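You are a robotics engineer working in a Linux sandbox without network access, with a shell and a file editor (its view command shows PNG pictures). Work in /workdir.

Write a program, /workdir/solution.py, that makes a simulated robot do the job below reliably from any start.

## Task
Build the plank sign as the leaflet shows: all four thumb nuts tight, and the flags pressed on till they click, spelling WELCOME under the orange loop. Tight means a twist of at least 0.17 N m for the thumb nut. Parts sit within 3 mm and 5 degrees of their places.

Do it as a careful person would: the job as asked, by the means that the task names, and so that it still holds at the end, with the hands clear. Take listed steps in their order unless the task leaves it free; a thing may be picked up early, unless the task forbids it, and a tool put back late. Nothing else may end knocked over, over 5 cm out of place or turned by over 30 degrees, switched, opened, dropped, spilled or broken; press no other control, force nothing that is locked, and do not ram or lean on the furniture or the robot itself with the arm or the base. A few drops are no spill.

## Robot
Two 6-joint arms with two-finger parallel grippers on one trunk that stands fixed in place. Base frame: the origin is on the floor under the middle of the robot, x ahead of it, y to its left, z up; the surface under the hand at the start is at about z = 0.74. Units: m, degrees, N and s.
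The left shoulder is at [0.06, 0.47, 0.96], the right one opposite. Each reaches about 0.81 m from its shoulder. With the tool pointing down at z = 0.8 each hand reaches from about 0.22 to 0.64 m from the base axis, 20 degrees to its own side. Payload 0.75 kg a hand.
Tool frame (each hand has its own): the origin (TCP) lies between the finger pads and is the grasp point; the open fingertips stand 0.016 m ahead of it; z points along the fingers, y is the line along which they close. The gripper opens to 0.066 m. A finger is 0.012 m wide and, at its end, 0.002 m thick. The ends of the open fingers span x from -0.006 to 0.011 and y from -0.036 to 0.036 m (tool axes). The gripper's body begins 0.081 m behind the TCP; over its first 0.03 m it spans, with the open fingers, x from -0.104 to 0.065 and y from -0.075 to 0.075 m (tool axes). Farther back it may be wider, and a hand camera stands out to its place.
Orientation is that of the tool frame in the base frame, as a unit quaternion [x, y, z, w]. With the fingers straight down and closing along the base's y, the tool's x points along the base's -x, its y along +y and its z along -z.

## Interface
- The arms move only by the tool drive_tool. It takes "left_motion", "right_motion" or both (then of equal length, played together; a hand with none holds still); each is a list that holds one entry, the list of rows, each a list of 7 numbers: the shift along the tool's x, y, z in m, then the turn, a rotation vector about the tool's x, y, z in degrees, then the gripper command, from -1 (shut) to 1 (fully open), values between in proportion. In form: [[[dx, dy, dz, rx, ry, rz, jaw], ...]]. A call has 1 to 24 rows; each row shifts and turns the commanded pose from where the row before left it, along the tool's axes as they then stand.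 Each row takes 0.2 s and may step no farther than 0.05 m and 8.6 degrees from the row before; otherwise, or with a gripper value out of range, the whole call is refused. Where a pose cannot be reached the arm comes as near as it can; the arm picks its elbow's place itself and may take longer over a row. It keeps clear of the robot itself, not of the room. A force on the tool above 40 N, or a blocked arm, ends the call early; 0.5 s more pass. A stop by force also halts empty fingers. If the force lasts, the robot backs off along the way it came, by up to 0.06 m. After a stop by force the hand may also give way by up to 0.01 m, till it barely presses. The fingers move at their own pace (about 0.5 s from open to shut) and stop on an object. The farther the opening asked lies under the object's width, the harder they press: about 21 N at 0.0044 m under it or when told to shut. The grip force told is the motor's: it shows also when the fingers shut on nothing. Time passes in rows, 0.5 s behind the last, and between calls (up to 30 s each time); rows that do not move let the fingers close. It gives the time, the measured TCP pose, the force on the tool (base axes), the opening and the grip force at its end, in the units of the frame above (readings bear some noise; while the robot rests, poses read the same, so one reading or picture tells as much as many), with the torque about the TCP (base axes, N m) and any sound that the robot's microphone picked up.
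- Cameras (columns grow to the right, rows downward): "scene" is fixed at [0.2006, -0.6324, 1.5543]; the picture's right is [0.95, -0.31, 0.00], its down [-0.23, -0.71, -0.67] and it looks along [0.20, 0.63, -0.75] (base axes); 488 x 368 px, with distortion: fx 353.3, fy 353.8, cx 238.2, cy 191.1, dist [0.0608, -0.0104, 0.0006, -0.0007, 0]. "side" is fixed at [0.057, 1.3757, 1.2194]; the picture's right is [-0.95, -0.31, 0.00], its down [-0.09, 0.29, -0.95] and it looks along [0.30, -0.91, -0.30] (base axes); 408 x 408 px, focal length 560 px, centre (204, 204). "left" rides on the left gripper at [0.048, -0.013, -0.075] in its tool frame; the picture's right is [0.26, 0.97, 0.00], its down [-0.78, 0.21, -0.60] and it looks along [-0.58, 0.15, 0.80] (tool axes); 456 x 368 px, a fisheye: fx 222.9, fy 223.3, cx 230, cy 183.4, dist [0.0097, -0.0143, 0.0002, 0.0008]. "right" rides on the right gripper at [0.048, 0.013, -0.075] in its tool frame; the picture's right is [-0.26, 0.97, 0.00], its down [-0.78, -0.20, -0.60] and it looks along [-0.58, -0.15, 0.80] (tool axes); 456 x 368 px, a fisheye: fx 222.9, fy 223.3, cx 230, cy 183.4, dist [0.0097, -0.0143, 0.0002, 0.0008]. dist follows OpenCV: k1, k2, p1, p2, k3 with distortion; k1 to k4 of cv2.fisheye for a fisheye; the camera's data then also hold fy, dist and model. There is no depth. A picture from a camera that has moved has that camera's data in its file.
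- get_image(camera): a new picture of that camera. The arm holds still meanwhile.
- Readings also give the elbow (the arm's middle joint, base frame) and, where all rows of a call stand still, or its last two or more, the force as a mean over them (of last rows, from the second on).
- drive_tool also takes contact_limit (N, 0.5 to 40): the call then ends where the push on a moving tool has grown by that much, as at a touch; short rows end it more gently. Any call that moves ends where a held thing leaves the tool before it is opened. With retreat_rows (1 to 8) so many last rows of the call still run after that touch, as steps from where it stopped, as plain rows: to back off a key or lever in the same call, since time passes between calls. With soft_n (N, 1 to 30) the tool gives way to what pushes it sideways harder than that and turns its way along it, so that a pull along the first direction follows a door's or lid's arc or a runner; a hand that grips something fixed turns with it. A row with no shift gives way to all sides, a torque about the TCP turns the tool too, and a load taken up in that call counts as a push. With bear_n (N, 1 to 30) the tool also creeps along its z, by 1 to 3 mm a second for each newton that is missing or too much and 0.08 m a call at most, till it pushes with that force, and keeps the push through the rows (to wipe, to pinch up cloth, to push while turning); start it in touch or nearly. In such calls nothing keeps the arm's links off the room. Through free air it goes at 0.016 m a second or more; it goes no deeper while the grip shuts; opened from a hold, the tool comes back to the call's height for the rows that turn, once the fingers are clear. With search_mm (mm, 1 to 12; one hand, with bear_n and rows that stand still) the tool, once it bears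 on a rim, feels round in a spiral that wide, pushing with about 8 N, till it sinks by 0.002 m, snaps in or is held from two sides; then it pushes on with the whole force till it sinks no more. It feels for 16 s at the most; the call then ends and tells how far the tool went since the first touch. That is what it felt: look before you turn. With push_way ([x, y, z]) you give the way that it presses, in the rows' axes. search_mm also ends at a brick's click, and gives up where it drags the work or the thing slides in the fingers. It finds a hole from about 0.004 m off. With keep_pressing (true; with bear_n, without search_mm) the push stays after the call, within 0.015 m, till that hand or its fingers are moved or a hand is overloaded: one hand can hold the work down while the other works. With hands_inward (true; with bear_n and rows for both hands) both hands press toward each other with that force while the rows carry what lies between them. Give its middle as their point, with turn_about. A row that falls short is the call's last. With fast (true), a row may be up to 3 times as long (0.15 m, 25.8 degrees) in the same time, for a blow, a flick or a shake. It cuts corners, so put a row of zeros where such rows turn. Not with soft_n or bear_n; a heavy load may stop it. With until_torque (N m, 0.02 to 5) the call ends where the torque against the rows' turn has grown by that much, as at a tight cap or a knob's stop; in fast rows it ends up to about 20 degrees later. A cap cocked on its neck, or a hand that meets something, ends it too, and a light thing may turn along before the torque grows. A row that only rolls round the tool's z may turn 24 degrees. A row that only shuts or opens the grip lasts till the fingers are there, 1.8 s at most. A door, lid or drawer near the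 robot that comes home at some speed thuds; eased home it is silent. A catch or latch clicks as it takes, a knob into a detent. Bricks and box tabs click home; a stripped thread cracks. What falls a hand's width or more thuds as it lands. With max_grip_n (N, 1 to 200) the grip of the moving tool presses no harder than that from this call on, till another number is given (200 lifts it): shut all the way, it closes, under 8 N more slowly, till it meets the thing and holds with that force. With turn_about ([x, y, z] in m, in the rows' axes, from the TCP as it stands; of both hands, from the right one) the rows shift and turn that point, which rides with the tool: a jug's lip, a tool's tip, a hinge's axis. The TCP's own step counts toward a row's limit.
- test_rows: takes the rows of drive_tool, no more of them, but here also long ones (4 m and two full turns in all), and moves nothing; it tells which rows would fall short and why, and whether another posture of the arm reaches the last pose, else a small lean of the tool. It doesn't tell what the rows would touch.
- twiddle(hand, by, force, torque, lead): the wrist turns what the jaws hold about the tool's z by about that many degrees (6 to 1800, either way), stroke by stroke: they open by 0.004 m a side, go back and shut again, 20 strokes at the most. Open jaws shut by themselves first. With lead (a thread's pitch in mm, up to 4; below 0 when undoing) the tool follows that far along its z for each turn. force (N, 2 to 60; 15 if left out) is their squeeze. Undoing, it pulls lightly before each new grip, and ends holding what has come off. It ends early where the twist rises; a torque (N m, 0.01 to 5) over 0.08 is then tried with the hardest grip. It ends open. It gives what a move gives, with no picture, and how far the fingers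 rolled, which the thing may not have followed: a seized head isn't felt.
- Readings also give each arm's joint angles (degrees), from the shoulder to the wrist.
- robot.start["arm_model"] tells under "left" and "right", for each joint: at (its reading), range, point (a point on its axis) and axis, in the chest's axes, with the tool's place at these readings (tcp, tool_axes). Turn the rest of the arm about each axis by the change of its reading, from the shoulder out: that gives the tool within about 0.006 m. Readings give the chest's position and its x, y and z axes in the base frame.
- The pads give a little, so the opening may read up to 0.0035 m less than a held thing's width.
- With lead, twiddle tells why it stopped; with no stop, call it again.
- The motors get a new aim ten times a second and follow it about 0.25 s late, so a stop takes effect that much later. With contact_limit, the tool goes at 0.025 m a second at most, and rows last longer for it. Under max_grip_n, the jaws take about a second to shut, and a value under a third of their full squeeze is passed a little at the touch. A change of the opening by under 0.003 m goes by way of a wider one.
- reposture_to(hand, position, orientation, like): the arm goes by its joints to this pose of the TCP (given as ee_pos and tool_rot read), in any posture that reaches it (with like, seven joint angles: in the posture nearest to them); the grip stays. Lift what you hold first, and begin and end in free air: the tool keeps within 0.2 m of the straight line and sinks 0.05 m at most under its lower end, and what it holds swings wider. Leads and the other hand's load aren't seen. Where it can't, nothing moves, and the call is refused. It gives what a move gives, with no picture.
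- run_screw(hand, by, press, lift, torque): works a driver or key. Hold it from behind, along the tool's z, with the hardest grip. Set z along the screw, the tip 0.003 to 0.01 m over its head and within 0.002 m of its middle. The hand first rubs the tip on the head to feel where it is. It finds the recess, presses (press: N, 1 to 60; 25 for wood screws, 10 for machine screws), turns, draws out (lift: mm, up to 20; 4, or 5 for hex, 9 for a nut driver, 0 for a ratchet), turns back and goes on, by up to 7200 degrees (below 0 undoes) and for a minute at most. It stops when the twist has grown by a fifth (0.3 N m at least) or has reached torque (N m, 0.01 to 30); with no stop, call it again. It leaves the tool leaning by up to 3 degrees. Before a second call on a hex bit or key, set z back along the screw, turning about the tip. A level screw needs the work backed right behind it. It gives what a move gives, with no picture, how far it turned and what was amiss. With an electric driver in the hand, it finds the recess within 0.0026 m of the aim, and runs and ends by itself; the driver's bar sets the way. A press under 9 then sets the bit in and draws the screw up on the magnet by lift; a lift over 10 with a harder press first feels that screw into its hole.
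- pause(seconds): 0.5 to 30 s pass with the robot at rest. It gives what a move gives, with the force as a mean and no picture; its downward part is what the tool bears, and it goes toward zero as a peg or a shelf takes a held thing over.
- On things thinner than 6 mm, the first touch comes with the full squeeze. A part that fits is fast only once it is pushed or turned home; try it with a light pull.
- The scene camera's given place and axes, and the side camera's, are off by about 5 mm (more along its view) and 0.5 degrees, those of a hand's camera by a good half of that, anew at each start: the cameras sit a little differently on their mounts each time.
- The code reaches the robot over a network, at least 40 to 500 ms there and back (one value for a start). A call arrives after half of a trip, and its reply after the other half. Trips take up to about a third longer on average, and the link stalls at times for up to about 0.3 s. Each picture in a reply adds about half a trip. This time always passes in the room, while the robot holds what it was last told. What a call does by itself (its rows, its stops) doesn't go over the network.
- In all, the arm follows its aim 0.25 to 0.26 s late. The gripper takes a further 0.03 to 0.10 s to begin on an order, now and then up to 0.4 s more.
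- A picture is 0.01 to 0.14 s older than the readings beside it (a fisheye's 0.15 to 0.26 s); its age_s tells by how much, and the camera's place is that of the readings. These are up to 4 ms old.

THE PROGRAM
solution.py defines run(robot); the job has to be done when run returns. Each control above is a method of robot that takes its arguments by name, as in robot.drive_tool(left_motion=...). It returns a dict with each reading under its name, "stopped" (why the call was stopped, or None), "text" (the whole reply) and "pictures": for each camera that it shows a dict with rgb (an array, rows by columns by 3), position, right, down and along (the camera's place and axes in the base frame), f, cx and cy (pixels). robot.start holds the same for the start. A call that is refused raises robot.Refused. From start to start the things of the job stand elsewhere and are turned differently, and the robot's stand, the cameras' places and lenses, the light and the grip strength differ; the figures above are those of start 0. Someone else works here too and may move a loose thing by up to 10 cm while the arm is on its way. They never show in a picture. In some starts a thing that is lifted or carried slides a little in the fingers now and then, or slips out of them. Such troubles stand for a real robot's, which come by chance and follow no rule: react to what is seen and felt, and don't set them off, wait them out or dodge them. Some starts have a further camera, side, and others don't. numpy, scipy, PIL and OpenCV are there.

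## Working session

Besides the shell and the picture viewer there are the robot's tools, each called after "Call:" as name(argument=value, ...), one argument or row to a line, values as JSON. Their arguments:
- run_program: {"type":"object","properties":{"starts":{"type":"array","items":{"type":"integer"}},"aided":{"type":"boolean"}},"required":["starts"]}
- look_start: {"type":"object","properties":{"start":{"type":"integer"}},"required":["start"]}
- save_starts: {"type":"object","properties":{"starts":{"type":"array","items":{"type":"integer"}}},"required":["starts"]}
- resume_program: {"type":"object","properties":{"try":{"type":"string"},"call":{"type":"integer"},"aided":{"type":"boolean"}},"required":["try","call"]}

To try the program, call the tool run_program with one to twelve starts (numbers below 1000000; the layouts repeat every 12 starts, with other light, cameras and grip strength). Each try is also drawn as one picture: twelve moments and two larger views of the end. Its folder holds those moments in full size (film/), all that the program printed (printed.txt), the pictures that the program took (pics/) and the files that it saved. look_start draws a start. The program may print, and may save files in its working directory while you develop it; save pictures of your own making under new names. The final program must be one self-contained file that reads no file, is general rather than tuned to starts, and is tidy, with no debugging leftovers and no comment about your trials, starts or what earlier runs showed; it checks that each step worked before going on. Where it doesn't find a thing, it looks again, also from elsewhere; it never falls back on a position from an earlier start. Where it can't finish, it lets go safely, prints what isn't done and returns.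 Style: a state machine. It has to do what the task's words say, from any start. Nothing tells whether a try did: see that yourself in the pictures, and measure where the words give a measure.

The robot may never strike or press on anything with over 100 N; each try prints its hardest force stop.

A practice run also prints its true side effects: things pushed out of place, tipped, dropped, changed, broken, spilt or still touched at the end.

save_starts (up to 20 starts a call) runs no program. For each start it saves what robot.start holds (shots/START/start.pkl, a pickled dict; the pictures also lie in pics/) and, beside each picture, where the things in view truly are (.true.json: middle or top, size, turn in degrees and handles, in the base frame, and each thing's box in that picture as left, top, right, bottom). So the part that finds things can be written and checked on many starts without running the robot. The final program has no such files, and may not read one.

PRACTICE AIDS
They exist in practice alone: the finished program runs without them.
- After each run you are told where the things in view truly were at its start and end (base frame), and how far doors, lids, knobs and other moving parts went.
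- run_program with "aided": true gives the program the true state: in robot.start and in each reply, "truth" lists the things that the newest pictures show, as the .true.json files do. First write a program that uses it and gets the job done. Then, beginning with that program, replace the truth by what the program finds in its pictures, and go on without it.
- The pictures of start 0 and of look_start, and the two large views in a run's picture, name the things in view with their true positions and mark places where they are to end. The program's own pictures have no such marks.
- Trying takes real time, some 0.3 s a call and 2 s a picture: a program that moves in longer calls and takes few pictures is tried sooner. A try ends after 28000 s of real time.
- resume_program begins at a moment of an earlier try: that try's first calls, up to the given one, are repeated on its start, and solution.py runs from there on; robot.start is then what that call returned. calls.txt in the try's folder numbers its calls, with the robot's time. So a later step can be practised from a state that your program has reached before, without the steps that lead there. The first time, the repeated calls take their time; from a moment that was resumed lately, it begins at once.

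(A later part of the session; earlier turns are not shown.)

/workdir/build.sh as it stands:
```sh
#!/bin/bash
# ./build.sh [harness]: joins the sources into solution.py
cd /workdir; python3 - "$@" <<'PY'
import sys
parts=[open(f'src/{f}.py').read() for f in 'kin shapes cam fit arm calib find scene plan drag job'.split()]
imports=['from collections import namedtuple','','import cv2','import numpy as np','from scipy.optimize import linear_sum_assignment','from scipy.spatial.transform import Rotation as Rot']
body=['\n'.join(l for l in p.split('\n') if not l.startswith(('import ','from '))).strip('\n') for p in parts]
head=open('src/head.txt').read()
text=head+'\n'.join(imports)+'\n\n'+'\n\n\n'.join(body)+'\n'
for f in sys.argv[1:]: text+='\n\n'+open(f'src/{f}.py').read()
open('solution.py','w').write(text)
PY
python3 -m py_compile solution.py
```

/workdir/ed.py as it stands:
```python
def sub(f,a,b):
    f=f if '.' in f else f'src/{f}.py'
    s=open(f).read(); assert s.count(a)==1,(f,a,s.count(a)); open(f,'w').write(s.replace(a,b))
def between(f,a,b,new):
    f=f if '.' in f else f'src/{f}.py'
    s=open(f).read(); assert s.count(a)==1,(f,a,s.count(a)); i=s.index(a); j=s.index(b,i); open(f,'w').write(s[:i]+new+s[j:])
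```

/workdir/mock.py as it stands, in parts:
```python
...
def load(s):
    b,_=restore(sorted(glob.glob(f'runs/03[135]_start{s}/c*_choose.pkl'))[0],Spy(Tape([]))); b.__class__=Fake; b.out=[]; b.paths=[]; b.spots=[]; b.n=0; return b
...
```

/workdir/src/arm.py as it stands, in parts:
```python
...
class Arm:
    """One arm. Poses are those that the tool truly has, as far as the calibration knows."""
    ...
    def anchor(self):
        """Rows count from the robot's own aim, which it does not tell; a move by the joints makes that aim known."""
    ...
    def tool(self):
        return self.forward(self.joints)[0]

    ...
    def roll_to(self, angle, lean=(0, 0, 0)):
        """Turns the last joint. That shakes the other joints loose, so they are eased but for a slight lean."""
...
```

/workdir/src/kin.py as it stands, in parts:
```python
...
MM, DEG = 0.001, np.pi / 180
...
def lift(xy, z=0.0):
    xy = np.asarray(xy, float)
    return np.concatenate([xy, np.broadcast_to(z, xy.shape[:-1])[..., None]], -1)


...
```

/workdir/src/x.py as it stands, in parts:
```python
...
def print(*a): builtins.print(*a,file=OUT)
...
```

```bash
cd /workdir; cat w36.py; python3 w36.py nut 2>&1 | tail -90
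```

```text
import re,glob,sys,numpy as np
rows=[]
kind=sys.argv[1]
for f in sorted(glob.glob('runs/03[1-9]_*/out.txt')):
    L=open(f).read().split('\n')
    for i,l in enumerate(L):
        m=re.match(r'\s+wiggle (\d+) left (\S+) F\[(.*)\]',l)
        if m:
            j=i+1
            while L[j].startswith('   >'): j+=1
            g=re.search(r'\|\| (\S+).* m(\S+)/(\d+) err\[(.*?)\] trueoff\[(.*?)\] tilt (\d+)',L[j]); h=re.match(r'\s+gaps \[(.*?)\] \[(.*?)\]',L[j+1])
            if g and h and (g[1]==kind or kind=='flag' and len(g[1])==1):
                t=np.array(g[5].split(),float); e=np.array(h[1].split(),float)
                rows.append((t[2],np.hypot(*t[:2]),e[2],np.hypot(*e[:2]),float(m[2]),float(m[3].split()[2]),int(m[1]),int(g[6]),f[5:16],L[j].split()[0]))
r=np.array([x[:8] for x in rows]); 
good=(r[:,0]<7)&(r[:,1]<2.6)&(r[:,7]<8) if kind=='nut' else (r[:,0]<6)&(r[:,1]<2.6)
print(len(r),good.sum()); print('on: est z',np.percentile(r[good,2],[0,5,25,50,75,95,100]),'xy',np.percentile(r[good,3],[50,95,100]),'true z',np.percentile(r[good,0],[0,5,50,95,100]),'left',np.percentile(r[good,4],[0,5,50,95,100]))
for x,g in zip(rows,good):
    if not g or x[2]>(7 if kind=='nut' else 5.5) or x[3]>2: print('ON ' if g else 'off','true z %.1f xy %.1f est z %.1f xy %.1f left %.1f F %.1f n %d tilt %d %s %s'%x)
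237 183
on: est z [3.   4.62 5.5  6.2  6.7  7.6  8.2 ] xy [0.94339811 1.66342798 2.05912603] true z [5.5 5.5 5.5 5.5 5.5] left [-0.1   1.01  3.3   5.    6.5 ]
off true z 9.5 xy 1.8 est z 10.2 xy 1.5 left 7.3 F 7.2 n 7 tilt 1 031_start13 721
off true z 9.5 xy 6.4 est z 9.4 xy 4.3 left 7.0 F 2.1 n 5 tilt 0 031_start15 699
off true z 9.5 xy 4.5 est z 9.6 xy 2.8 left 6.7 F 4.7 n 6 tilt 0 031_start15 736
ON  true z 5.5 xy 0.6 est z 7.6 xy 1.8 left 6.0 F 8.0 n 8 tilt 0 031_start15 875
off true z 9.5 xy 3.9 est z 9.3 xy 2.8 left 6.8 F 8.7 n 8 tilt 0 031_start18 672
ON  true z 5.5 xy 1.2 est z 7.2 xy 1.0 left 5.0 F 9.1 n 9 tilt 0 031_start21 550
off true z 8.5 xy 10.7 est z 8.8 xy 8.3 left 6.0 F 1.9 n 9 tilt 0 031_start21 682
off true z 9.5 xy 5.2 est z 9.7 xy 3.8 left 5.8 F 9.1 n 9 tilt 2 031_start22 738
off true z 7.5 xy 4.9 est z 4.5 xy 6.0 left 0.8 F 6.4 n 16 tilt 27 031_start23 564
ON  true z 5.5 xy 1.6 est z 7.5 xy 1.3 left 4.0 F 6.9 n 9 tilt 0 032_start12 940
off true z 9.5 xy 3.8 est z 9.8 xy 3.1 left 6.6 F 8.5 n 7 tilt 2 033_start32 812
off true z 9.5 xy 2.5 est z 9.1 xy 3.3 left 6.9 F 8.6 n 8 tilt 1 033_start33 805
off true z 9.5 xy 2.8 est z 9.9 xy 3.0 left 7.1 F 8.3 n 7 tilt 1 033_start33 1029
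off true z 9.5 xy 2.8 est z 9.9 xy 2.8 left 7.4 F 7.1 n 6 tilt 1 033_start33 1046
off true z 9.5 xy 3.1 est z 9.9 xy 2.7 left 6.9 F 8.7 n 7 tilt 1 033_start34 1068
off true z 9.5 xy 3.2 est z 5.4 xy 2.3 left 2.4 F 5.7 n 12 tilt 179 033_start38 1712
off true z 9.5 xy 4.6 est z 4.9 xy 2.7 left 2.3 F 6.8 n 12 tilt 179 033_start38 1803
off true z 9.5 xy 5.4 est z 4.7 xy 2.4 left 2.3 F 5.8 n 11 tilt 179 033_start38 1831
off true z 9.5 xy 3.6 est z 11.1 xy 2.1 left 7.5 F 9.5 n 7 tilt 1 033_start40 415
off true z 9.5 xy 6.8 est z 11.2 xy 5.6 left 8.2 F 7.0 n 7 tilt 1 033_start40 437
ON  true z 5.5 xy 1.1 est z 7.7 xy 1.7 left 4.8 F 9.6 n 9 tilt 0 033_start40 453
ON  true z 5.5 xy 2.1 est z 7.6 xy 1.7 left 5.2 F 6.4 n 8 tilt 0 033_start40 473
ON  true z 5.5 xy 2.1 est z 7.2 xy 1.7 left 3.9 F 8.6 n 11 tilt 0 033_start40 491
off true z 9.5 xy 4.7 est z 9.8 xy 3.2 left 6.8 F 10.0 n 10 tilt 1 033_start40 679
off true z 9.5 xy 3.3 est z 9.8 xy 2.0 left 7.1 F 7.2 n 8 tilt 1 033_start40 695
off true z 9.5 xy 2.3 est z 11.6 xy 1.5 left 8.5 F 8.6 n 6 tilt 1 033_start40 1122
ON  true z 5.5 xy 0.6 est z 7.9 xy 1.7 left 5.1 F 7.9 n 8 tilt 0 033_start40 1142
off true z 11.5 xy 2.2 est z 5.1 xy 0.5 left 0.1 F -4.0 n 6 tilt 1 033_start40 1187
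off true z 9.5 xy 3.9 est z 11.5 xy 1.1 left 7.7 F 9.1 n 6 tilt 0 033_start42 633
ON  true z 5.5 xy 1.1 est z 7.6 xy 1.7 left 4.8 F 7.2 n 8 tilt 0 033_start42 1102
ON  true z 5.5 xy 0.4 est z 7.5 xy 1.7 left 5.0 F 6.4 n 10 tilt 0 033_start42 1123
off true z 9.5 xy 3.4 est z 10.4 xy 1.3 left 7.3 F 12.1 n 8 tilt 0 035_start44 629
ON  true z 5.5 xy 2.1 est z 7.2 xy 1.0 left 4.9 F 9.3 n 9 tilt 0 035_start44 644
ON  true z 5.5 xy 1.4 est z 7.5 xy 1.3 left 4.9 F 9.7 n 10 tilt 0 035_start44 1022
ON  true z 5.5 xy 1.2 est z 7.2 xy 1.4 left 4.3 F 7.8 n 11 tilt 0 035_start45 1080
off true z 9.5 xy 3.2 est z 8.2 xy 2.1 left 5.4 F 5.0 n 8 tilt 1 035_start46 709
off true z 9.5 xy 1.2 est z 9.6 xy 2.6 left 7.4 F 13.2 n 7 tilt 0 035_start46 913
ON  true z 5.5 xy 1.7 est z 8.0 xy 2.1 left 5.0 F 9.4 n 10 tilt 0 035_start46 1127
off true z 9.5 xy 3.6 est z 8.0 xy 2.1 left 4.9 F 8.2 n 9 tilt 1 035_start49 588
off true z 4.5 xy 10.6 est z 5.6 xy 9.5 left 2.1 F 8.4 n 14 tilt 2 035_start50 773
off true z 6.5 xy 3.8 est z 7.2 xy 2.0 left 3.3 F 9.8 n 12 tilt 17 035_start50 809
off true z 8.5 xy 6.3 est z 10.5 xy 5.0 left 5.7 F 7.0 n 9 tilt 6 035_start50 892
off true z 9.5 xy 3.1 est z 9.7 xy 3.1 left 5.0 F 6.1 n 7 tilt 4 035_start50 1140
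ON  true z 5.5 xy 1.0 est z 8.2 xy 0.9 left 5.7 F 10.3 n 9 tilt 0 035_start50 1328
ON  true z 5.5 xy 0.4 est z 7.7 xy 0.8 left 3.1 F 11.4 n 13 tilt 0 035_start50 1348
ON  true z 5.5 xy 0.5 est z 7.3 xy 0.6 left 4.3 F 4.3 n 10 tilt 0 035_start53 315
ON  true z 5.5 xy 1.2 est z 7.7 xy 1.3 left 4.1 F 10.6 n 9 tilt 0 035_start53 929
ON  true z 5.5 xy 1.7 est z 7.7 xy 1.4 left 5.4 F 5.5 n 11 tilt 0 035_start53 976
ON  true z 5.5 xy 0.5 est z 7.6 xy 1.2 left 4.2 F 12.7 n 10 tilt 0 035_start53 1001
off true z 9.5 xy 3.7 est z 5.7 xy 3.2 left 2.5 F 4.9 n 12 tilt 179 035_start53 1195
off true z 4.5 xy 1.1 est z 1.3 xy 0.2 left -0.7 F 1.8 n 13 tilt 179 035_start53 1215
off true z 9.5 xy 8.2 est z 4.9 xy 3.5 left 2.6 F 6.2 n 14 tilt 179 035_start54 901
off true z 9.5 xy 6.8 est z 5.6 xy 4.4 left 3.0 F 7.3 n 12 tilt 178 035_start54 987
off true z 6.5 xy 1.0 est z 4.6 xy 1.9 left 0.7 F 0.1 n 9 tilt 180 035_start54 1075
off true z 9.5 xy 3.0 est z 9.2 xy 4.6 left 6.7 F 10.7 n 8 tilt 3 037_start56 522
off true z 9.5 xy 4.3 est z 10.1 xy 4.0 left 6.9 F 9.7 n 7 tilt 2 037_start56 927
off true z 9.5 xy 3.8 est z 9.8 xy 2.7 left 6.5 F 5.5 n 7 tilt 1 037_start58 632
ON  true z 5.5 xy 1.3 est z 7.6 xy 1.8 left 5.1 F 9.5 n 11 tilt 0 037_start58 1071
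off true z 9.5 xy 1.3 est z 10.0 xy 3.4 left 8.2 F 8.1 n 7 tilt 1 037_start59 342
off true z 9.5 xy 3.0 est z 10.4 xy 1.9 left 7.9 F 11.4 n 6 tilt 1 037_start59 932
off true z 9.5 xy 4.3 est z 10.1 xy 2.9 left 8.0 F 9.2 n 7 tilt 1 037_start59 946
off true z 9.5 xy 2.6 est z 9.9 xy 2.9 left 7.6 F 8.2 n 7 tilt 1 037_start59 962
off true z 9.5 xy 2.1 est z 9.7 xy 2.1 left 7.3 F 9.8 n 7 tilt 1 037_start59 979
off true z 9.5 xy 5.2 est z 10.0 xy 4.0 left 7.3 F 6.1 n 6 tilt 1 037_start59 998
off true z 9.5 xy 2.6 est z 9.6 xy 2.7 left 8.0 F 8.0 n 6 tilt 1 037_start59 1011
off true z 9.5 xy 1.2 est z 9.7 xy 1.4 left 7.4 F 9.2 n 6 tilt 1 037_start59 1028
off true z 9.5 xy 6.0 est z 5.7 xy 4.9 left 3.4 F 8.0 n 14 tilt 2 037_start59 1119
off true z 8.5 xy 2.1 est z 9.6 xy 0.8 left 6.5 F 6.6 n 7 tilt 2 037_start60 634
ON  true z 5.5 xy 1.1 est z 7.9 xy 0.7 left 5.0 F 11.7 n 9 tilt 0 037_start62 411
off true z 9.5 xy 3.9 est z 9.7 xy 3.0 left 7.1 F 4.9 n 7 tilt 1 037_start62 785
ON  true z 5.5 xy 1.7 est z 7.7 xy 1.2 left 3.7 F 8.2 n 12 tilt 0 037_start62 984
ON  true z 5.5 xy 1.3 est z 7.3 xy 1.0 left 3.8 F 9.8 n 12 tilt 0 037_start63 414
off true z 9.5 xy 2.7 est z 9.8 xy 2.1 left 7.0 F 9.5 n 8 tilt 1 037_start63 615
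off true z 9.5 xy 1.9 est z 10.8 xy 2.0 left 7.1 F 9.6 n 7 tilt 1 037_start64 541
off true z 9.5 xy 3.7 est z 10.2 xy 2.5 left 7.8 F 8.0 n 6 tilt 0 037_start64 966
off true z 9.5 xy 2.5 est z 10.4 xy 2.7 left 6.9 F 8.2 n 7 tilt 0 037_start65 606
ON  true z 5.5 xy 0.6 est z 7.6 xy 0.6 left 5.2 F 8.4 n 9 tilt 0 037_start65 1024
off true z 9.5 xy 2.3 est z 11.9 xy 3.0 left 6.7 F 13.9 n 11 tilt 6 037_start66 420
```

```bash
cd /workdir; cat src/fit.py
```

```text
OUTLINE, FOOT, CREASE, IN_HOLE, ON_POST = range(5)


def tint(rgb):
    """Colour apart from brightness: red against green, and blue against green."""
    light = np.log(np.maximum(rgb, 0) + 10)
    return np.stack([light[..., 0] - light[..., 1], light[..., 2] - light[..., 1]], -1)


def edge_points(shape, eye, focal, holes, rim):
    """Points on the edges that are seen from the eye: place, tangent, a point just inside, kind, blur in pixels."""
    rows = []

    def add(P, tangent, inward, kind, doubt=0.0):
        rows.append(np.c_[P, np.broadcast_to(tangent, P.shape), P + 0.2 * MM * inward, np.full(len(P), kind),
                          np.broadcast_to(doubt, len(P))])

    def pixels(P, step, tangent):
        ray = P - eye
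        across = np.cross(ray, tangent)
        return focal * np.abs(across @ step) / np.linalg.norm(across, axis=1) / np.linalg.norm(ray, axis=1)

    for a, side, length, normal in zip(shape.outline, shape.sides, shape.lengths, lift(shape.normals)):
        count = max(1, int(length / (3 * MM)))
        P = lift(a + side * ((np.arange(count) + 0.5) / count)[:, None], rim)
        tangent = lift(side / length)
        if (eye - P[0]) @ normal < 0:
            add(P, tangent, -normal, OUTLINE)
            continue
        wall = pixels(P, UP * shape.wall, tangent)
        wide = wall > 3.5
        add(P[wide], tangent, -normal, CREASE)
        add(P[wide] - UP * shape.wall, tangent, UP, FOOT, 0.3)
        add(P[~wide] - UP * shape.wall * 0.6, tangent, -normal, OUTLINE, wall[~wide] * 0.6)
    around = lift(ring(1.0, 12))
    for centre in shape.holes if holes else ():
        add(lift(centre) + around * shape.hole_radius, np.cross(UP, around), around, IN_HOLE)
    for x, y, height, tip in shape.posts:
        levels, radii = np.array([0, height - 2 * (POST - tip), height]), np.array([POST, POST, tip])
        ray = unit([x, y, height / 2] - eye)
        side = unit(np.cross(UP, ray))
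        normals = np.delete(ring(1.0, 12), (0, 6), 0) @ [side, np.cross(ray, side)]
        span = np.linalg.norm(normals[:, :2], axis=1, keepdims=True)
        outermost = (levels * normals[:, 2:] + radii * span).argmax(1)
        add(lift([x, y] + radii[outermost, None] * normals[:, :2] / span, levels[outermost]), np.cross(ray, normals),
            -normals, ON_POST, 0.3)
        shank = np.arange(1 * MM, levels[1], 1.5 * MM / np.hypot(*ray[:2]))
        for outward in (side, -side):
            add(lift(np.tile([x, y], (len(shank), 1)), shank) + outward * POST, np.cross(ray, side), -outward, ON_POST)
    rows = np.vstack(rows)
    return rows[:, :3], rows[:, 3:6], rows[:, 6:9], rows[:, 9].astype(int), rows[:, 10]


def find_edges(view, X, tangents, inner, reach, masked=True):
    """Looks across each expected edge; gives its strongest steps with the colours on both sides."""
    at = view.project(X)
    along = view.project(X + 0.2 * MM * tangents) - at
    spacing = np.linalg.norm(along, axis=1) * 15
    along /= np.linalg.norm(along, axis=1)[:, None] + 1e-12
    normal = np.c_[along[:, 1], -along[:, 0]]
    normal *= np.where(((view.project(inner) - at) * normal).sum(1) > 0, -1, 1)[:, None]
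    steps = np.arange(-reach - 2.5, reach + 2.6, 0.5)
    line = at[:, None] + steps[:, None] * normal[:, None]
    colour = sum(sample(view.rgb, line + k * along[:, None], cv2.INTER_CUBIC) for k in (-1.2, 0, 1.2)) / 3
    clear = (sample(view.clear, line)[:, 5:-5] > 0.99) | (not masked)
    light = np.sqrt(np.maximum(colour, 0) + 10)
    strength = np.linalg.norm(light[:, 7:-3] - light[:, 3:-7], axis=2)
    soft = np.minimum(np.linalg.norm(light[:, 10:] - light[:, 7:-3], axis=2),
                      np.linalg.norm(light[:, 3:-7] - light[:, :-10], axis=2))
    peak = np.zeros_like(clear)
    peak[:, 1:-1] = (strength[:, 1:-1] > strength[:, :-2]) & (strength[:, 1:-1] >= strength[:, 2:])
    sharp = np.maximum(strength - 0.8 * soft, 0) * (peak & clear)
    best = np.argsort(-sharp, 1)[:, :max(4, reach // 4)].clip(1, strength.shape[1] - 2)
    row = np.arange(len(X))[:, None]
    rise = np.linalg.norm(colour[:, 7:-3] - colour[:, 3:-7], axis=2)
    a, b, c = (rise[row, best + k] for k in (-1, 0, 1))
    offset = steps[5:-5][best] + 0.25 * np.clip((a - c) / np.minimum(a - 2 * b + c, -1e-9), -3, 3)
    return dict(at=at, normal=normal, offset=offset, strength=sharp[row, best], spacing=spacing,
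                inside=colour[row, best + 1], outside=colour[row, best + 9])


class Edges:
    """The edges of one thing in one picture."""

    def __init__(self, view, thing, others, reach):
        self.view, self.thing, self.count = view, thing, 0
        frame = inv(view.T) @ thing.seen_in(view)
        eye = inv(frame)[:3, 3]
        if eye[2] < 0.01:
            return
        P, tangent, inner, kind, doubt = edge_points(thing.shape, eye, view.f[0], not thing.mounted, -COLLAR * thing.upturned)
        X = apply(frame, P)
        keep = (X[:, 2] > 0.02) & (sample(view.clear, view.project(X)) > 0.99)
        for other in others:
            if other is not thing and keep.any() and not (other.name == 'hand' and other.parent is view.arm):
                into = inv(other.seen_in(view)) @ view.T
                keep &= ~other.shape.hides(into[:3, 3], apply(into, X), 1.5 * MM)
        self.count = int(keep.sum())
        if not self.count:
            return
        self.P, self.kind, self.doubt = P[keep], kind[keep], doubt[keep]
        found = find_edges(view, X[keep], tangent[keep] @ frame[:3, :3].T, apply(frame, inner[keep]), reach)
        self.normal = found['normal']
        self.place = (found['at'] * self.normal).sum(1)[:, None] + found['offset']
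        self.share = np.where(self.kind < IN_HOLE, np.minimum(1, found['spacing'] / 4), 0.7)
        self.counted = self.share * (np.isin(self.kind, (OUTLINE, IN_HOLE)) | (thing.shape is not NUT))
        self.merit = self.judge(found, frame)
        self.noise = view.grain / (found['strength'] + 1e-3)

    def judge(self, found, frame):
        view, thing = self.view, self.thing
        inside, outside = tint(found['inside']), tint(found['outside'])
        merit = np.minimum(found['strength'] / (3 * view.grain), 1) ** 2 * np.sqrt(found['strength'])
        face = view.project(apply(frame, self.P[self.kind <= CREASE] * [0.8, 0.6, 0]))
        face = face[sample(view.clear, face) > 0.99] if len(face) else face
        brighter = found['inside'].sum(2) > found['outside'].sum(2)
        if thing.shape is BOARD:
            greyer = (inside - outside) @ [-0.6, 0.8]
            on_wood = (np.abs(inside - outside).max(2) < 0.12) & (found['outside'].sum(2) > 0.65 * found['inside'].sum(2))
            off_the_brink = (self.P @ thing.seen_in(view)[0, :3] > -0.05)[:, None]
            gates = [on_wood | off_the_brink, 1.05 - brighter, 0.05 + brighter, 1, np.clip(0.3 + greyer * 6, 0.05, 1)]
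            return merit * np.choose(self.kind[:, None], gates)
        if len(face) > 3:
            own = np.median(tint(sample(view.rgb, face)), axis=0)
            spread = 0.12 + 0.3 * np.linalg.norm(own)
            like_in, like_out = (np.exp(-0.5 * ((side - own) ** 2).sum(2) / spread ** 2) for side in (inside, outside))
            outline = 0.03 + like_in * (1.05 - like_out)
            brass = np.clip((inside - outside) @ [3, -5], 0, 1)
            gates = [outline, outline, 0.03 + 0.5 * like_in * like_out, like_in * brighter, like_out * brass]
            merit = merit * np.choose(self.kind[:, None], gates)
        return merit

    def misses(self):
        """Distances in pixels to the edges found, how they change with a shift, and the points in the base frame."""
        view = self.view
        world = apply(self.thing.seen_in(view), self.P)
        X = apply(inv(view.T), world)
        at = (view.project(X) * self.normal).sum(1)
        slope = np.stack([(view.project(X + 1e-5 * axis) * self.normal).sum(1) - at for axis in view.T[:3, :3]], 1)
        return at[:, None] - self.place, slope / 1e-5, world

    def equations(self, slack):
        """The same for the best edge at each point, weighted by the trust in it."""
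        miss, slope, world = self.misses()
        variance = 0.16 + self.doubt[:, None] ** 2 + np.minimum(self.noise, 3) ** 2
        near = 1 / (1 + miss ** 2 / (slack ** 2 + 2 * variance))
        vote = self.merit * near ** 2
        row, best = np.arange(len(miss)), vote.argmax(1)
        trust = vote[row, best] / (vote.sum(1) + 0.02) * near[row, best] ** 2
        self.miss = miss[row, best]
        self.hit = (np.abs(self.miss) < 1.2 + self.doubt) & (self.merit[row, best] > 0.08)
        weight = np.sqrt(self.share * trust / (variance[row, best] + 0.1 * slack ** 2))
        return self.miss * weight, slope * weight[:, None], world


def jump(view, things, others, reach=32):
    """The pose of the first thing, which bears the rest, after the level shift and turn that most edges vote for."""
    root = things[0]
    groups = [group for group in (Edges(view, thing, others, reach) for thing in things) if group.count]
    if not groups:
        return root.local
    miss, slope, world = (np.concatenate(column) for column in zip(*(group.misses() for group in groups)))
    merit = np.concatenate([np.minimum(group.merit, 1) * group.share[:, None] for group in groups])
    steps = np.arange(-reach, reach + 1)
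    votes = (merit[..., None] * np.exp(-0.5 * ((miss[..., None] + steps) / 1.8) ** 2)).max(1)
    votes[:, [0, -1]] = 0
    frame = root.base_in(view)[:3, :3]
    lever = np.c_[slope @ frame[:, :2], np.cross(world - root.seen_in(view)[:3, 3], slope) @ frame[:, 2]]
    spread, fine = root.spread[[0, 1, 5]], np.array([1, 1, 1.6 / root.shape.radius]) * MM
    counts = (2.5 * spread / fine).astype(int)
    trials = (np.indices(2 * counts + 1).reshape(3, -1).T - counts) * fine
    score = np.zeros(len(trials))
    for row, change in zip(votes, lever):
        score += row.take((trials @ change + reach + 0.5).astype(int), mode='clip')
    x, y, yaw = trials[(score * (1 - 0.01 * ((trials / spread) ** 2).sum(1))).argmax()]
    return shifted(root.local, np.array([x, y, 0, 0, 0, yaw]))


def adjust(views, things, reaches, others=(), shared=None):
    """Moves the things, and a little the cameras, till the modelled edges lie on those in the pictures.

    shared maps an arm to the spread of the unknowns that all of its pictures have in common (see View.lever).
    """
    shared = shared or {}
    slots, size = {}, 0
    for key, width in [(t, 6) for t in things] + [(v, 6) for v in views] + [(a, len(s)) for a, s in shared.items()]:
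        slots[key] = slice(size, size + width)
        size += width
    common = {arm: np.zeros(len(spread)) for arm, spread in shared.items()}
    own = {view: np.zeros(6) for view in views}
    for view in views:
        view.correct(np.zeros(6))
    for reach in reaches:
        groups = [Edges(view, thing, list(things) + list(others), reach) for view in views for thing in things]
        groups = [group for group in groups if group.count]
        for slack in np.geomspace(0.7 * reach, max(0.2 * reach, 0.5), 4):
            H, g = np.zeros((size, size)), np.zeros(size)

            def add(where, J, r):
                H[np.ix_(where, where)] += J.T @ J
                g[where] += J.T @ r

            index = np.arange(size)
            for thing in things:
                add(index[slots[thing]], *thing.expectation())
            for view in views:
                add(index[slots[view]], np.diag(1 / view.spread), own[view] / view.spread)
            for arm, spread in shared.items():
                add(index[slots[arm]], np.diag(1 / spread), common[arm] / spread)
            for group in groups:
                r, slope, world = group.equations(slack)
                view, thing, blocks = group.view, group.thing, []
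                while thing in slots:
                    frame = thing.base_in(view)[:3, :3]
                    arm = world - thing.seen_in(view)[:3, 3]
                    blocks.append((thing, np.c_[slope @ frame, np.cross(arm, slope) @ frame]))
                    thing = thing.parent
                if view.arm is None or thing is not view.arm:
                    J = -np.c_[slope, np.cross(world - view.tool[:3, 3], slope)]
                    blocks += [(view, J)] + ([(view.arm, J @ view.lever)] if view.arm in shared else [])
                add(np.concatenate([index[slots[key]] for key, _ in blocks]), np.hstack([J for _, J in blocks]), r)
            step = -np.linalg.solve(H, g)
            for thing in things:
                thing.local = shifted(thing.local, step[slots[thing]])
            for arm in shared:
                common[arm] += step[slots[arm]]
            for view in views:
                own[view] += step[slots[view]]
                view.correct(own[view] + (view.lever @ common[view.arm] if view.arm in shared else 0))
    covariance = np.linalg.inv(H)
    for thing in things:
        mine = [group for group in groups if group.thing is thing]
        thing.support = sum(group.counted.sum() for group in mine)
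        thing.match = sum((group.counted * group.hit).sum() for group in mine) / max(thing.support, 1e-6)
        thing.error = np.sqrt(np.diag(covariance)[slots[thing]])
    for view in views:
        view.groups = [group for group in groups if group.view is view]
        view.error = np.sqrt(np.diag(covariance)[slots[view]])
    return common


def track(views, group, fitted, others):
    """Fits things from where they are expected, or from farther off if that fits clearly better.

    The first of the group bears the rest of it. Gives the share of the group's edges that were seen.
    """
    def fit(poses, reaches, judged):
        for thing, local in zip(fitted, poses):
            thing.local = local
        adjust(views, fitted, reaches, others)
        return share_seen(judged), [thing.local for thing in fitted]

    def fit_best(usual, unusual, reaches, judged, margin):
        share, poses = max([(0, None)] + [fit(start, reaches, judged) for start in unusual], key=lambda found: found[0])
        if share > fit(usual, reaches, judged)[0] + margin:
            fit(poses, reaches, judged)

    near = [thing.local for thing in fitted]
    far = [jump(views[0], group, fitted + others)] + near[1:]
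    leap = np.abs(difference(far[0], near[0])) @ [1, 1, 0, 0, 0, group[0].shape.radius]
    fit_best(near, [far] if leap > 2.5 * MM else [], (10, 7, 5, 3, 3), group, 0.03)
    part, rest = fitted[-1], [thing.local for thing in fitted[:-1]]
    if part.shape is FLAG and part.match < 0.85 and not part.mounted:
        slid = [rest + [part.expected @ flat(x * MM, 0, 0)] for x in (-8, -4, 0, 4, 8)]
        fit_best(rest + [part.local], slid, (5, 3, 3), [part], 0.05)
    if part.shape is NUT and part.match < 0.8 and not part.mounted:
        wall_for_rim = [rest + [part.local @ flat(0, 0, rise * MM)] for rise in (-5, 5)]
        fit_best(rest + [part.local], wall_for_rim, (4, 3, 3), [part], 0.08)
    if part.shape is NUT and part.match < 0.88 and part.parent is None:
        before, poses = share_seen([part]), [part.local]
        part.upturned = not part.upturned
        if fit([level(part.local, part.expected[2, 3])], (7, 5, 3, 3), [part])[0] < before + 0.1:
            part.upturned = not part.upturned
            fit(poses, (3, 3), [part])
    return share_seen(group)


def share_seen(things):
    return sum(thing.support * thing.match for thing in things) / (sum(thing.support for thing in things) + 1)


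class Thing:
    """Something on the table. Its pose is kept in the frame of its parent: the table (None), the board or a hand."""

    mounted = upturned = False

    def __init__(self, name, shape, local, parent=None):
        self.name, self.shape, self.parent = name, shape, parent
        self.score = self.support = self.match = 0.0
        self.lay(local)

    def base_in(self, view):
        return np.eye(4) if self.parent is None else self.parent.seen_in(view)

    def seen_in(self, view):
        return self.base_in(view) @ self.local

    @property
    def T(self):
        return self.seen_in(None)

    @property
    def corners(self):
        return apply(self.T, lift(self.shape.outline))

    def distance(self, places):
        """How far places lie outside its outline, seen from above."""
        T = self.T
        return self.shape.distance(apply(inv(T), lift(np.asarray(places)[..., :2], T[2, 3])))

    def lay(self, local):
        """Gives it a pose, and takes the height and slant of that pose as those at which it rests."""
        self.local, self.rest = local, inv(level(local, 0)) @ local

    def expect(self, local, spread):
        self.local, self.expected, self.spread = local, local, np.array(spread) * UNITS

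    def expect_resting(self, spread):
        self.expect(level(self.local, 0) @ self.rest, spread)

    def expectation(self):
        return np.diag(1 / self.spread), difference(self.local, self.expected) / self.spread


FINGER_EDGES = np.array([[(9.34, 2.67, 15), (16.33, 15.58, -18)], [(8, 0, 16.12), (-2.5, 0, 15.16)],
                         [(-0.5, 0, 15), (-11.74, 3.02, -17)]]) * MM


def mount_shift(views):
    """How far a hand's camera sits from its given place, from the outlines of the open fingers in its pictures."""
    share = np.linspace(0.15, 0.85, 10)[:, None, None]
    ends = FINGER_EDGES + [0, views[0].width / 2, 0]
    points = (ends[:, 0] * (1 - share) + ends[:, 1] * share).reshape(-1, 3)
    tangents = np.tile([unit(b - a) for a, b in ends], (len(share), 1))
    inner = points + 0.005 * ([3 * MM, 4 * MM + views[0].width / 2, 0] - points)
    points, tangents, inner = (np.vstack([a, a * [1, -1, 1]]) for a in (points, tangents, inner))
    mount, shift = views[0].arm.nominal_mount, np.zeros(3)
    for reach in (22, 14, 8, 4, 3):
        frame = inv(pose(None, shift) @ mount)
        X, slopes, misses = apply(frame, points), [], []
        for view in views:
            found = find_edges(view, X, tangents @ frame[:3, :3].T, apply(frame, inner), reach, masked=False)
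            dark = found['inside'].sum(2)
            merit = found['strength'] * (found['inside'].max(2) < 80) * (found['outside'].sum(2) > 2 * dark)
            row, best = np.arange(len(X)), merit.argmax(1)
            slope = np.stack([((view.project(X - 1e-5 * axis) - found['at']) * found['normal']).sum(1) / 1e-5
                              for axis in frame[:3, :3].T], 1)
            good = merit[row, best] > 1
            slopes.append(slope[good])
            misses.append(found['offset'][row, best][good])
        slope, miss, step = np.vstack(slopes), np.concatenate(misses), np.zeros(3)
        for slack in np.geomspace(reach, 0.5, 6):
            weighted = slope / (1 + ((miss - slope @ step) / slack) ** 2)[:, None] ** 2
            step = np.linalg.solve(weighted.T @ slope + np.eye(3) * 1e5, weighted.T @ miss)
        shift += step
    return shift
```

Call:
save_starts(
  starts=[75],
)

```text
shots/75: start.pkl, pics/000_scene.true.json, pics/000_right.true.json, pics/000_left.true.json, pics/000_side.true.json
```

```bash
cd /workdir; cp -r src old/src_038; cat > src/xc.py <<'EOF'
import pickle
np.set_printoptions(precision=1,suppress=True,linewidth=200)
def run(robot):
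    now=robot.start; first=pickle.load(open('/workdir/shots/75/start.pkl','rb'))
    class R:
        start={**first,**{k:v for k,v in now.items() if k!='pictures'}}
        def __getattr__(s,n): return getattr(robot,n)
    r=R(); a,b=Arm(r,'left'),Arm(r,'right'); a.partner,b.partner=b,a
    print('w',a.width,'grip',now['left_gripper_force'],'joints',a.joints/DEG,'tq',a.twist, 'F',a.force,b.force)
    a.jaw=-1; b.jaw=-0.94; a.anchor()
    for k in range(16):
        try: a.roll_to(a.rolled+4*DEG,(0,0,-2*MM))
        except Trouble as t: print(t)
        print(f'{k} lag {a.wound_up:.2f} tq {a.twist} w{a.width/MM:.1f} g{a.reply["left_gripper_force"]}',a.tool[:3,3]/MM,a.force,b.force)
        if k%3==0:
            o=robot.get_image(camera='left'); print([(t['name'][:9],np.round(t['centre'],4).tolist(),t['yaw']) for t in o.get('truth',[]) if 'nut' in t['name'] and abs(t['centre'][1]-a.tool[1,3])<.02 or 'board' in t['name']])
        if a.width<15*MM: break
EOF
./build.sh xc
```

```text
(no output)
```

Call:
resume_program(
  try="038_start75",
  call=1234,
  aided=true,
)

```text
start 75: the program ran to its end; ended at 2820 s after 12 calls; force stops 1, the hardest at 41 N; side effects: we low is still touched; we nut is still touched; picture: runs/040_start75/film.png
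truly, at the start (base frame, m): sign backing board middle [0.495, 0.099, 0.758], turned -93.0 degrees; purple plank middle [0.438, 0.389, 0.76], turned -3.0 degrees; black plank middle [0.455, 0.589, 0.748], turned 0.0 degrees; green plank middle [0.435, 0.321, 0.76], turned -3.0 degrees; end strap middle [0.368, 0.522, 0.758], turned -93.0 degrees; end strap middle [0.528, 0.515, 0.758], turned -93.0 degrees; thumb nut middle [0.539, -0.344, 0.746], turned 10.0 degrees; thumb nut middle [0.37, -0.033, 0.746], turned -125.0 degrees; thumb nut middle [0.493, -0.25, 0.75], turned -90.0 degrees; thumb nut middle [0.355, 0.124, 0.746], turned -136.0 degrees; orange letter flag middle [0.264, -0.167, 0.746], turned 161.0 degrees; cream letter flag middle [0.312, -0.428, 0.746], turned -24.0 degrees; purple letter flag middle [0.635, -0.262, 0.746], turned 85.0 degrees; green letter flag middle [0.416, -0.402, 0.746], turned -129.0 degrees; yellow letter flag middle [0.377, -0.299, 0.75], turned 30.0 degrees; pink letter flag middle [0.339, 0.039, 0.746], turned 122.0 degrees
truly, at the end (base frame, m): sign backing board middle [0.378, 0.104, 0.758], turned -89.0 degrees; purple plank middle [0.4, 0.104, 0.758], turned 91.0 degrees; black plank middle [0.357, 0.095, 0.762], turned -89.0 degrees; green plank middle [0.316, 0.104, 0.758], turned 91.0 degrees; end strap middle [0.359, -0.04, 0.764], turned 91.0 degrees; end strap middle [0.355, 0.247, 0.764], turned -89.0 degrees; thumb nut middle [0.539, -0.344, 0.746], turned 10.0 degrees; thumb nut middle [0.313, 0.246, 0.773], turned -132.0 degrees; thumb nut middle [0.435, 0.24, 0.746], turned -64.0 degrees; thumb nut middle [0.397, 0.247, 0.773], turned -132.0 degrees; orange letter flag middle [0.264, -0.167,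 0.746], turned 161.0 degrees; cream letter flag middle [0.312, -0.428, 0.746], turned -24.0 degrees; purple letter flag middle [0.641, -0.263, 0.746], turned 89.0 degrees; green letter flag middle [0.416, -0.402, 0.746], turned -129.0 degrees; yellow letter flag middle [0.383, -0.3, 0.75], turned 30.0 degrees; pink letter flag middle [0.349, -0.145, 0.75], turned 131.0 degrees
w 0.0238 grip 28.2 joints [ 32.8  27.8 105.9   1.4  46.7 163.2] tq 0.01 F [-3.8  4.4  3.7] [-0.2 -0.4 11.8]
0 lag 0.00 tq -0.05 w23.2 g27.8 [400.9 245.3 790.8] [-2.7  2.3 -0.7] [-0.2 -0.4 11.8]
[('sign back', [0.379, 0.103, 0.758], -90.0), ('thumb nut', [0.316, 0.245, 0.773], -132.0), ('thumb nut', [0.435, 0.24, 0.746], -64.0), ('thumb nut', [0.4, 0.246, 0.773], -132.0)]
1 lag 0.06 tq -0.02 w22.4 g28.0 [400.8 244.8 790.9] [-4.2  1.5 -0.8] [-0.2 -0.4 11.8]
2 lag 0.08 tq 0.09 w22.2 g27.8 [400.7 244.4 791.1] [-7.9  4.7 -1.7] [-0.2 -0.4 11.8]
3 lag 0.16 tq 0.15 w22.2 g27.9 [401.2 244.  791.1] [-3.6  2.2 -0.6] [-0.2 -0.4 11.8]
[('sign back', [0.379, 0.103, 0.758], -90.0), ('thumb nut', [0.316, 0.245, 0.773], -132.0), ('thumb nut', [0.435, 0.24, 0.746], -64.0), ('thumb nut', [0.4, 0.246, 0.773], -132.0)]
4 lag 0.21 tq 0.17 w22.2 g27.5 [401.4 243.5 790.8] [-0.9 -0.6  0.8] [-0.2 -0.4 11.8]
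5 lag 0.31 tq 0.23 w22.2 g27.7 [401.5 243.3 790.8] [-5.2  1.9 -0.5] [-0.2 -0.4 11.8]
6 lag 0.20 tq 0.24 w22.4 g28.5 [401.7 242.5 791. ] [-2.7  0.9  3.2] [-0.2 -0.4 11.8]
[('sign back', [0.379, 0.103, 0.758], -90.0), ('thumb nut', [0.316, 0.245, 0.773], -132.0), ('thumb nut', [0.435, 0.24, 0.746], -64.0), ('thumb nut', [0.4, 0.246, 0.773], -133.0)]
stopped in row 3 (left hand): the held thing left the tool; the commanded pose is now the measured one
7 lag -0.00 tq -0.02 w0.0 g22.2 [398.1 232.8 791.5] [ 1.1 -0.4 -1. ] [-3.3 -5.5  0.5]
```

```bash
cd /workdir; python3 - <<'EOF'
from ed import *
between('xc',"    for k in range(16):","        except Trouble","""    start=a.tool
    for k in range(16):
        try: a.roll_to(a.rolled+4*DEG,lift(np.clip(2*(start-a.tool)[:2,3],-4*MM,4*MM),-2*MM))
""")
sub('xc',"k%3==0","k%5==4")
EOF
./build.sh xc
```

```text
(no output)
```

Call:
resume_program(
  try="038_start75",
  call=1234,
  aided=true,
)

```text
start 75: the program ran to its end; ended at 2824 s after 14 calls; force stops 0; side effects: we low is still touched; we nut is still touched; picture: runs/041_start75/film.png
truly, at the start (base frame, m): sign backing board middle [0.495, 0.099, 0.758], turned -93.0 degrees; purple plank middle [0.438, 0.389, 0.76], turned -3.0 degrees; black plank middle [0.455, 0.589, 0.748], turned 0.0 degrees; green plank middle [0.435, 0.321, 0.76], turned -3.0 degrees; end strap middle [0.368, 0.522, 0.758], turned -93.0 degrees; end strap middle [0.528, 0.515, 0.758], turned -93.0 degrees; thumb nut middle [0.539, -0.344, 0.746], turned 10.0 degrees; thumb nut middle [0.37, -0.033, 0.746], turned -125.0 degrees; thumb nut middle [0.493, -0.25, 0.75], turned -90.0 degrees; thumb nut middle [0.355, 0.124, 0.746], turned -136.0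 degrees; orange letter flag middle [0.264, -0.167, 0.746], turned 161.0 degrees; cream letter flag middle [0.312, -0.428, 0.746], turned -24.0 degrees; purple letter flag middle [0.635, -0.262, 0.746], turned 85.0 degrees; green letter flag middle [0.416, -0.402, 0.746], turned -129.0 degrees; yellow letter flag middle [0.377, -0.299, 0.75], turned 30.0 degrees; pink letter flag middle [0.339, 0.039, 0.746], turned 122.0 degrees
truly, at the end (base frame, m): sign backing board middle [0.379, 0.103, 0.758], turned -90.0 degrees; purple plank middle [0.401, 0.102, 0.758], turned 90.0 degrees; black plank middle [0.358, 0.094, 0.762], turned -90.0 degrees; green plank middle [0.317, 0.103, 0.758], turned 90.0 degrees; end strap middle [0.359, -0.041, 0.764], turned 90.0 degrees; end strap middle [0.357, 0.245, 0.764], turned -90.0 degrees; thumb nut middle [0.539, -0.344, 0.746], turned 10.0 degrees; thumb nut middle [0.315, 0.245, 0.773], turned -132.0 degrees; thumb nut middle [0.435, 0.24, 0.746], turned -64.0 degrees; thumb nut middle [0.399, 0.246, 0.773], turned -133.0 degrees; orange letter flag middle [0.264, -0.167, 0.746], turned 161.0 degrees; purple letter flag middle [0.641, -0.263, 0.746], turned 89.0 degrees; green letter flag middle [0.416, -0.402, 0.746], turned -129.0 degrees; yellow letter flag middle [0.383, -0.3, 0.75], turned 30.0 degrees; pink letter flag middle [0.349, -0.145, 0.75], turned 131.0 degrees; cream letter flag middle [0.512, -0.152, 0.75], turned -148.0 degrees
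w 0.0238 grip 28.2 joints [ 32.8  27.8 105.9   1.4  46.7 163.2] tq 0.01 F [-3.8  4.4  3.7] [-0.2 -0.4 11.8]
0 lag -0.07 tq -0.06 w23.2 g28.2 [400.9 245.1 790.8] [-3.4  1.8 -2.2] [-0.2 -0.4 11.8]
1 lag 0.03 tq -0.02 w22.4 g28.0 [400.7 244.8 790.8] [-1.6  1.  -2.5] [-0.2 -0.4 11.8]
2 lag 0.08 tq 0.0 w22.2 g27.9 [400.7 244.6 790.8] [-4.1  0.9 -1.2] [-0.2 -0.4 11.8]
3 lag 0.15 tq 0.11 w22.2 g28.1 [400.9 244.  790.7] [ 2.8 -3.9  0.5] [-0.2 -0.4 11.8]
4 lag 0.28 tq 0.31 w22.2 g28.1 [401.  244.1 790.6] [ 6.5 -5.2  1.8] [-0.2 -0.4 11.8]
[('sign back', [0.379, 0.103, 0.758], -90.0), ('thumb nut', [0.315, 0.245, 0.773], -132.0), ('thumb nut', [0.435, 0.24, 0.746], -64.0), ('thumb nut', [0.399, 0.246, 0.773], -132.0)]
5 lag 0.20 tq 0.19 w22.2 g27.7 [401.2 243.7 790.5] [ 5.1 -5.3  3.4] [-0.2 -0.4 11.8]
6 lag 0.39 tq 0.38 w22.4 g27.6 [401.4 243.3 790.5] [ 6.8 -6.   2.1] [-0.2 -0.4 11.8]
7 lag 0.18 tq 0.1 w22.4 g27.4 [401.3 242.2 790.5] [ 7.  -8.2  2. ] [-0.2 -0.4 11.8]
8 lag -0.00 tq -0.06 w16.5 g28.0 [400.4 236.4 790.4] [  9.6 -10.5  -1.7] [-0.2 -0.4 11.8]
9 lag 0.13 tq 0.09 w16.0 g28.1 [400.2 235.6 790.4] [ 2.1 -2.7  3.1] [-0.2 -0.4 11.8]
[('sign back', [0.379, 0.103, 0.758], -90.0), ('thumb nut', [0.315, 0.245, 0.773], -132.0), ('thumb nut', [0.435, 0.24, 0.746], -64.0), ('thumb nut', [0.399, 0.246, 0.773], -133.0)]
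10 lag -0.07 tq -0.11 w12.7 g27.5 [398.5 234.4 790.4] [-0.8 -1.1  3.6] [-0.2 -0.4 11.8]
```

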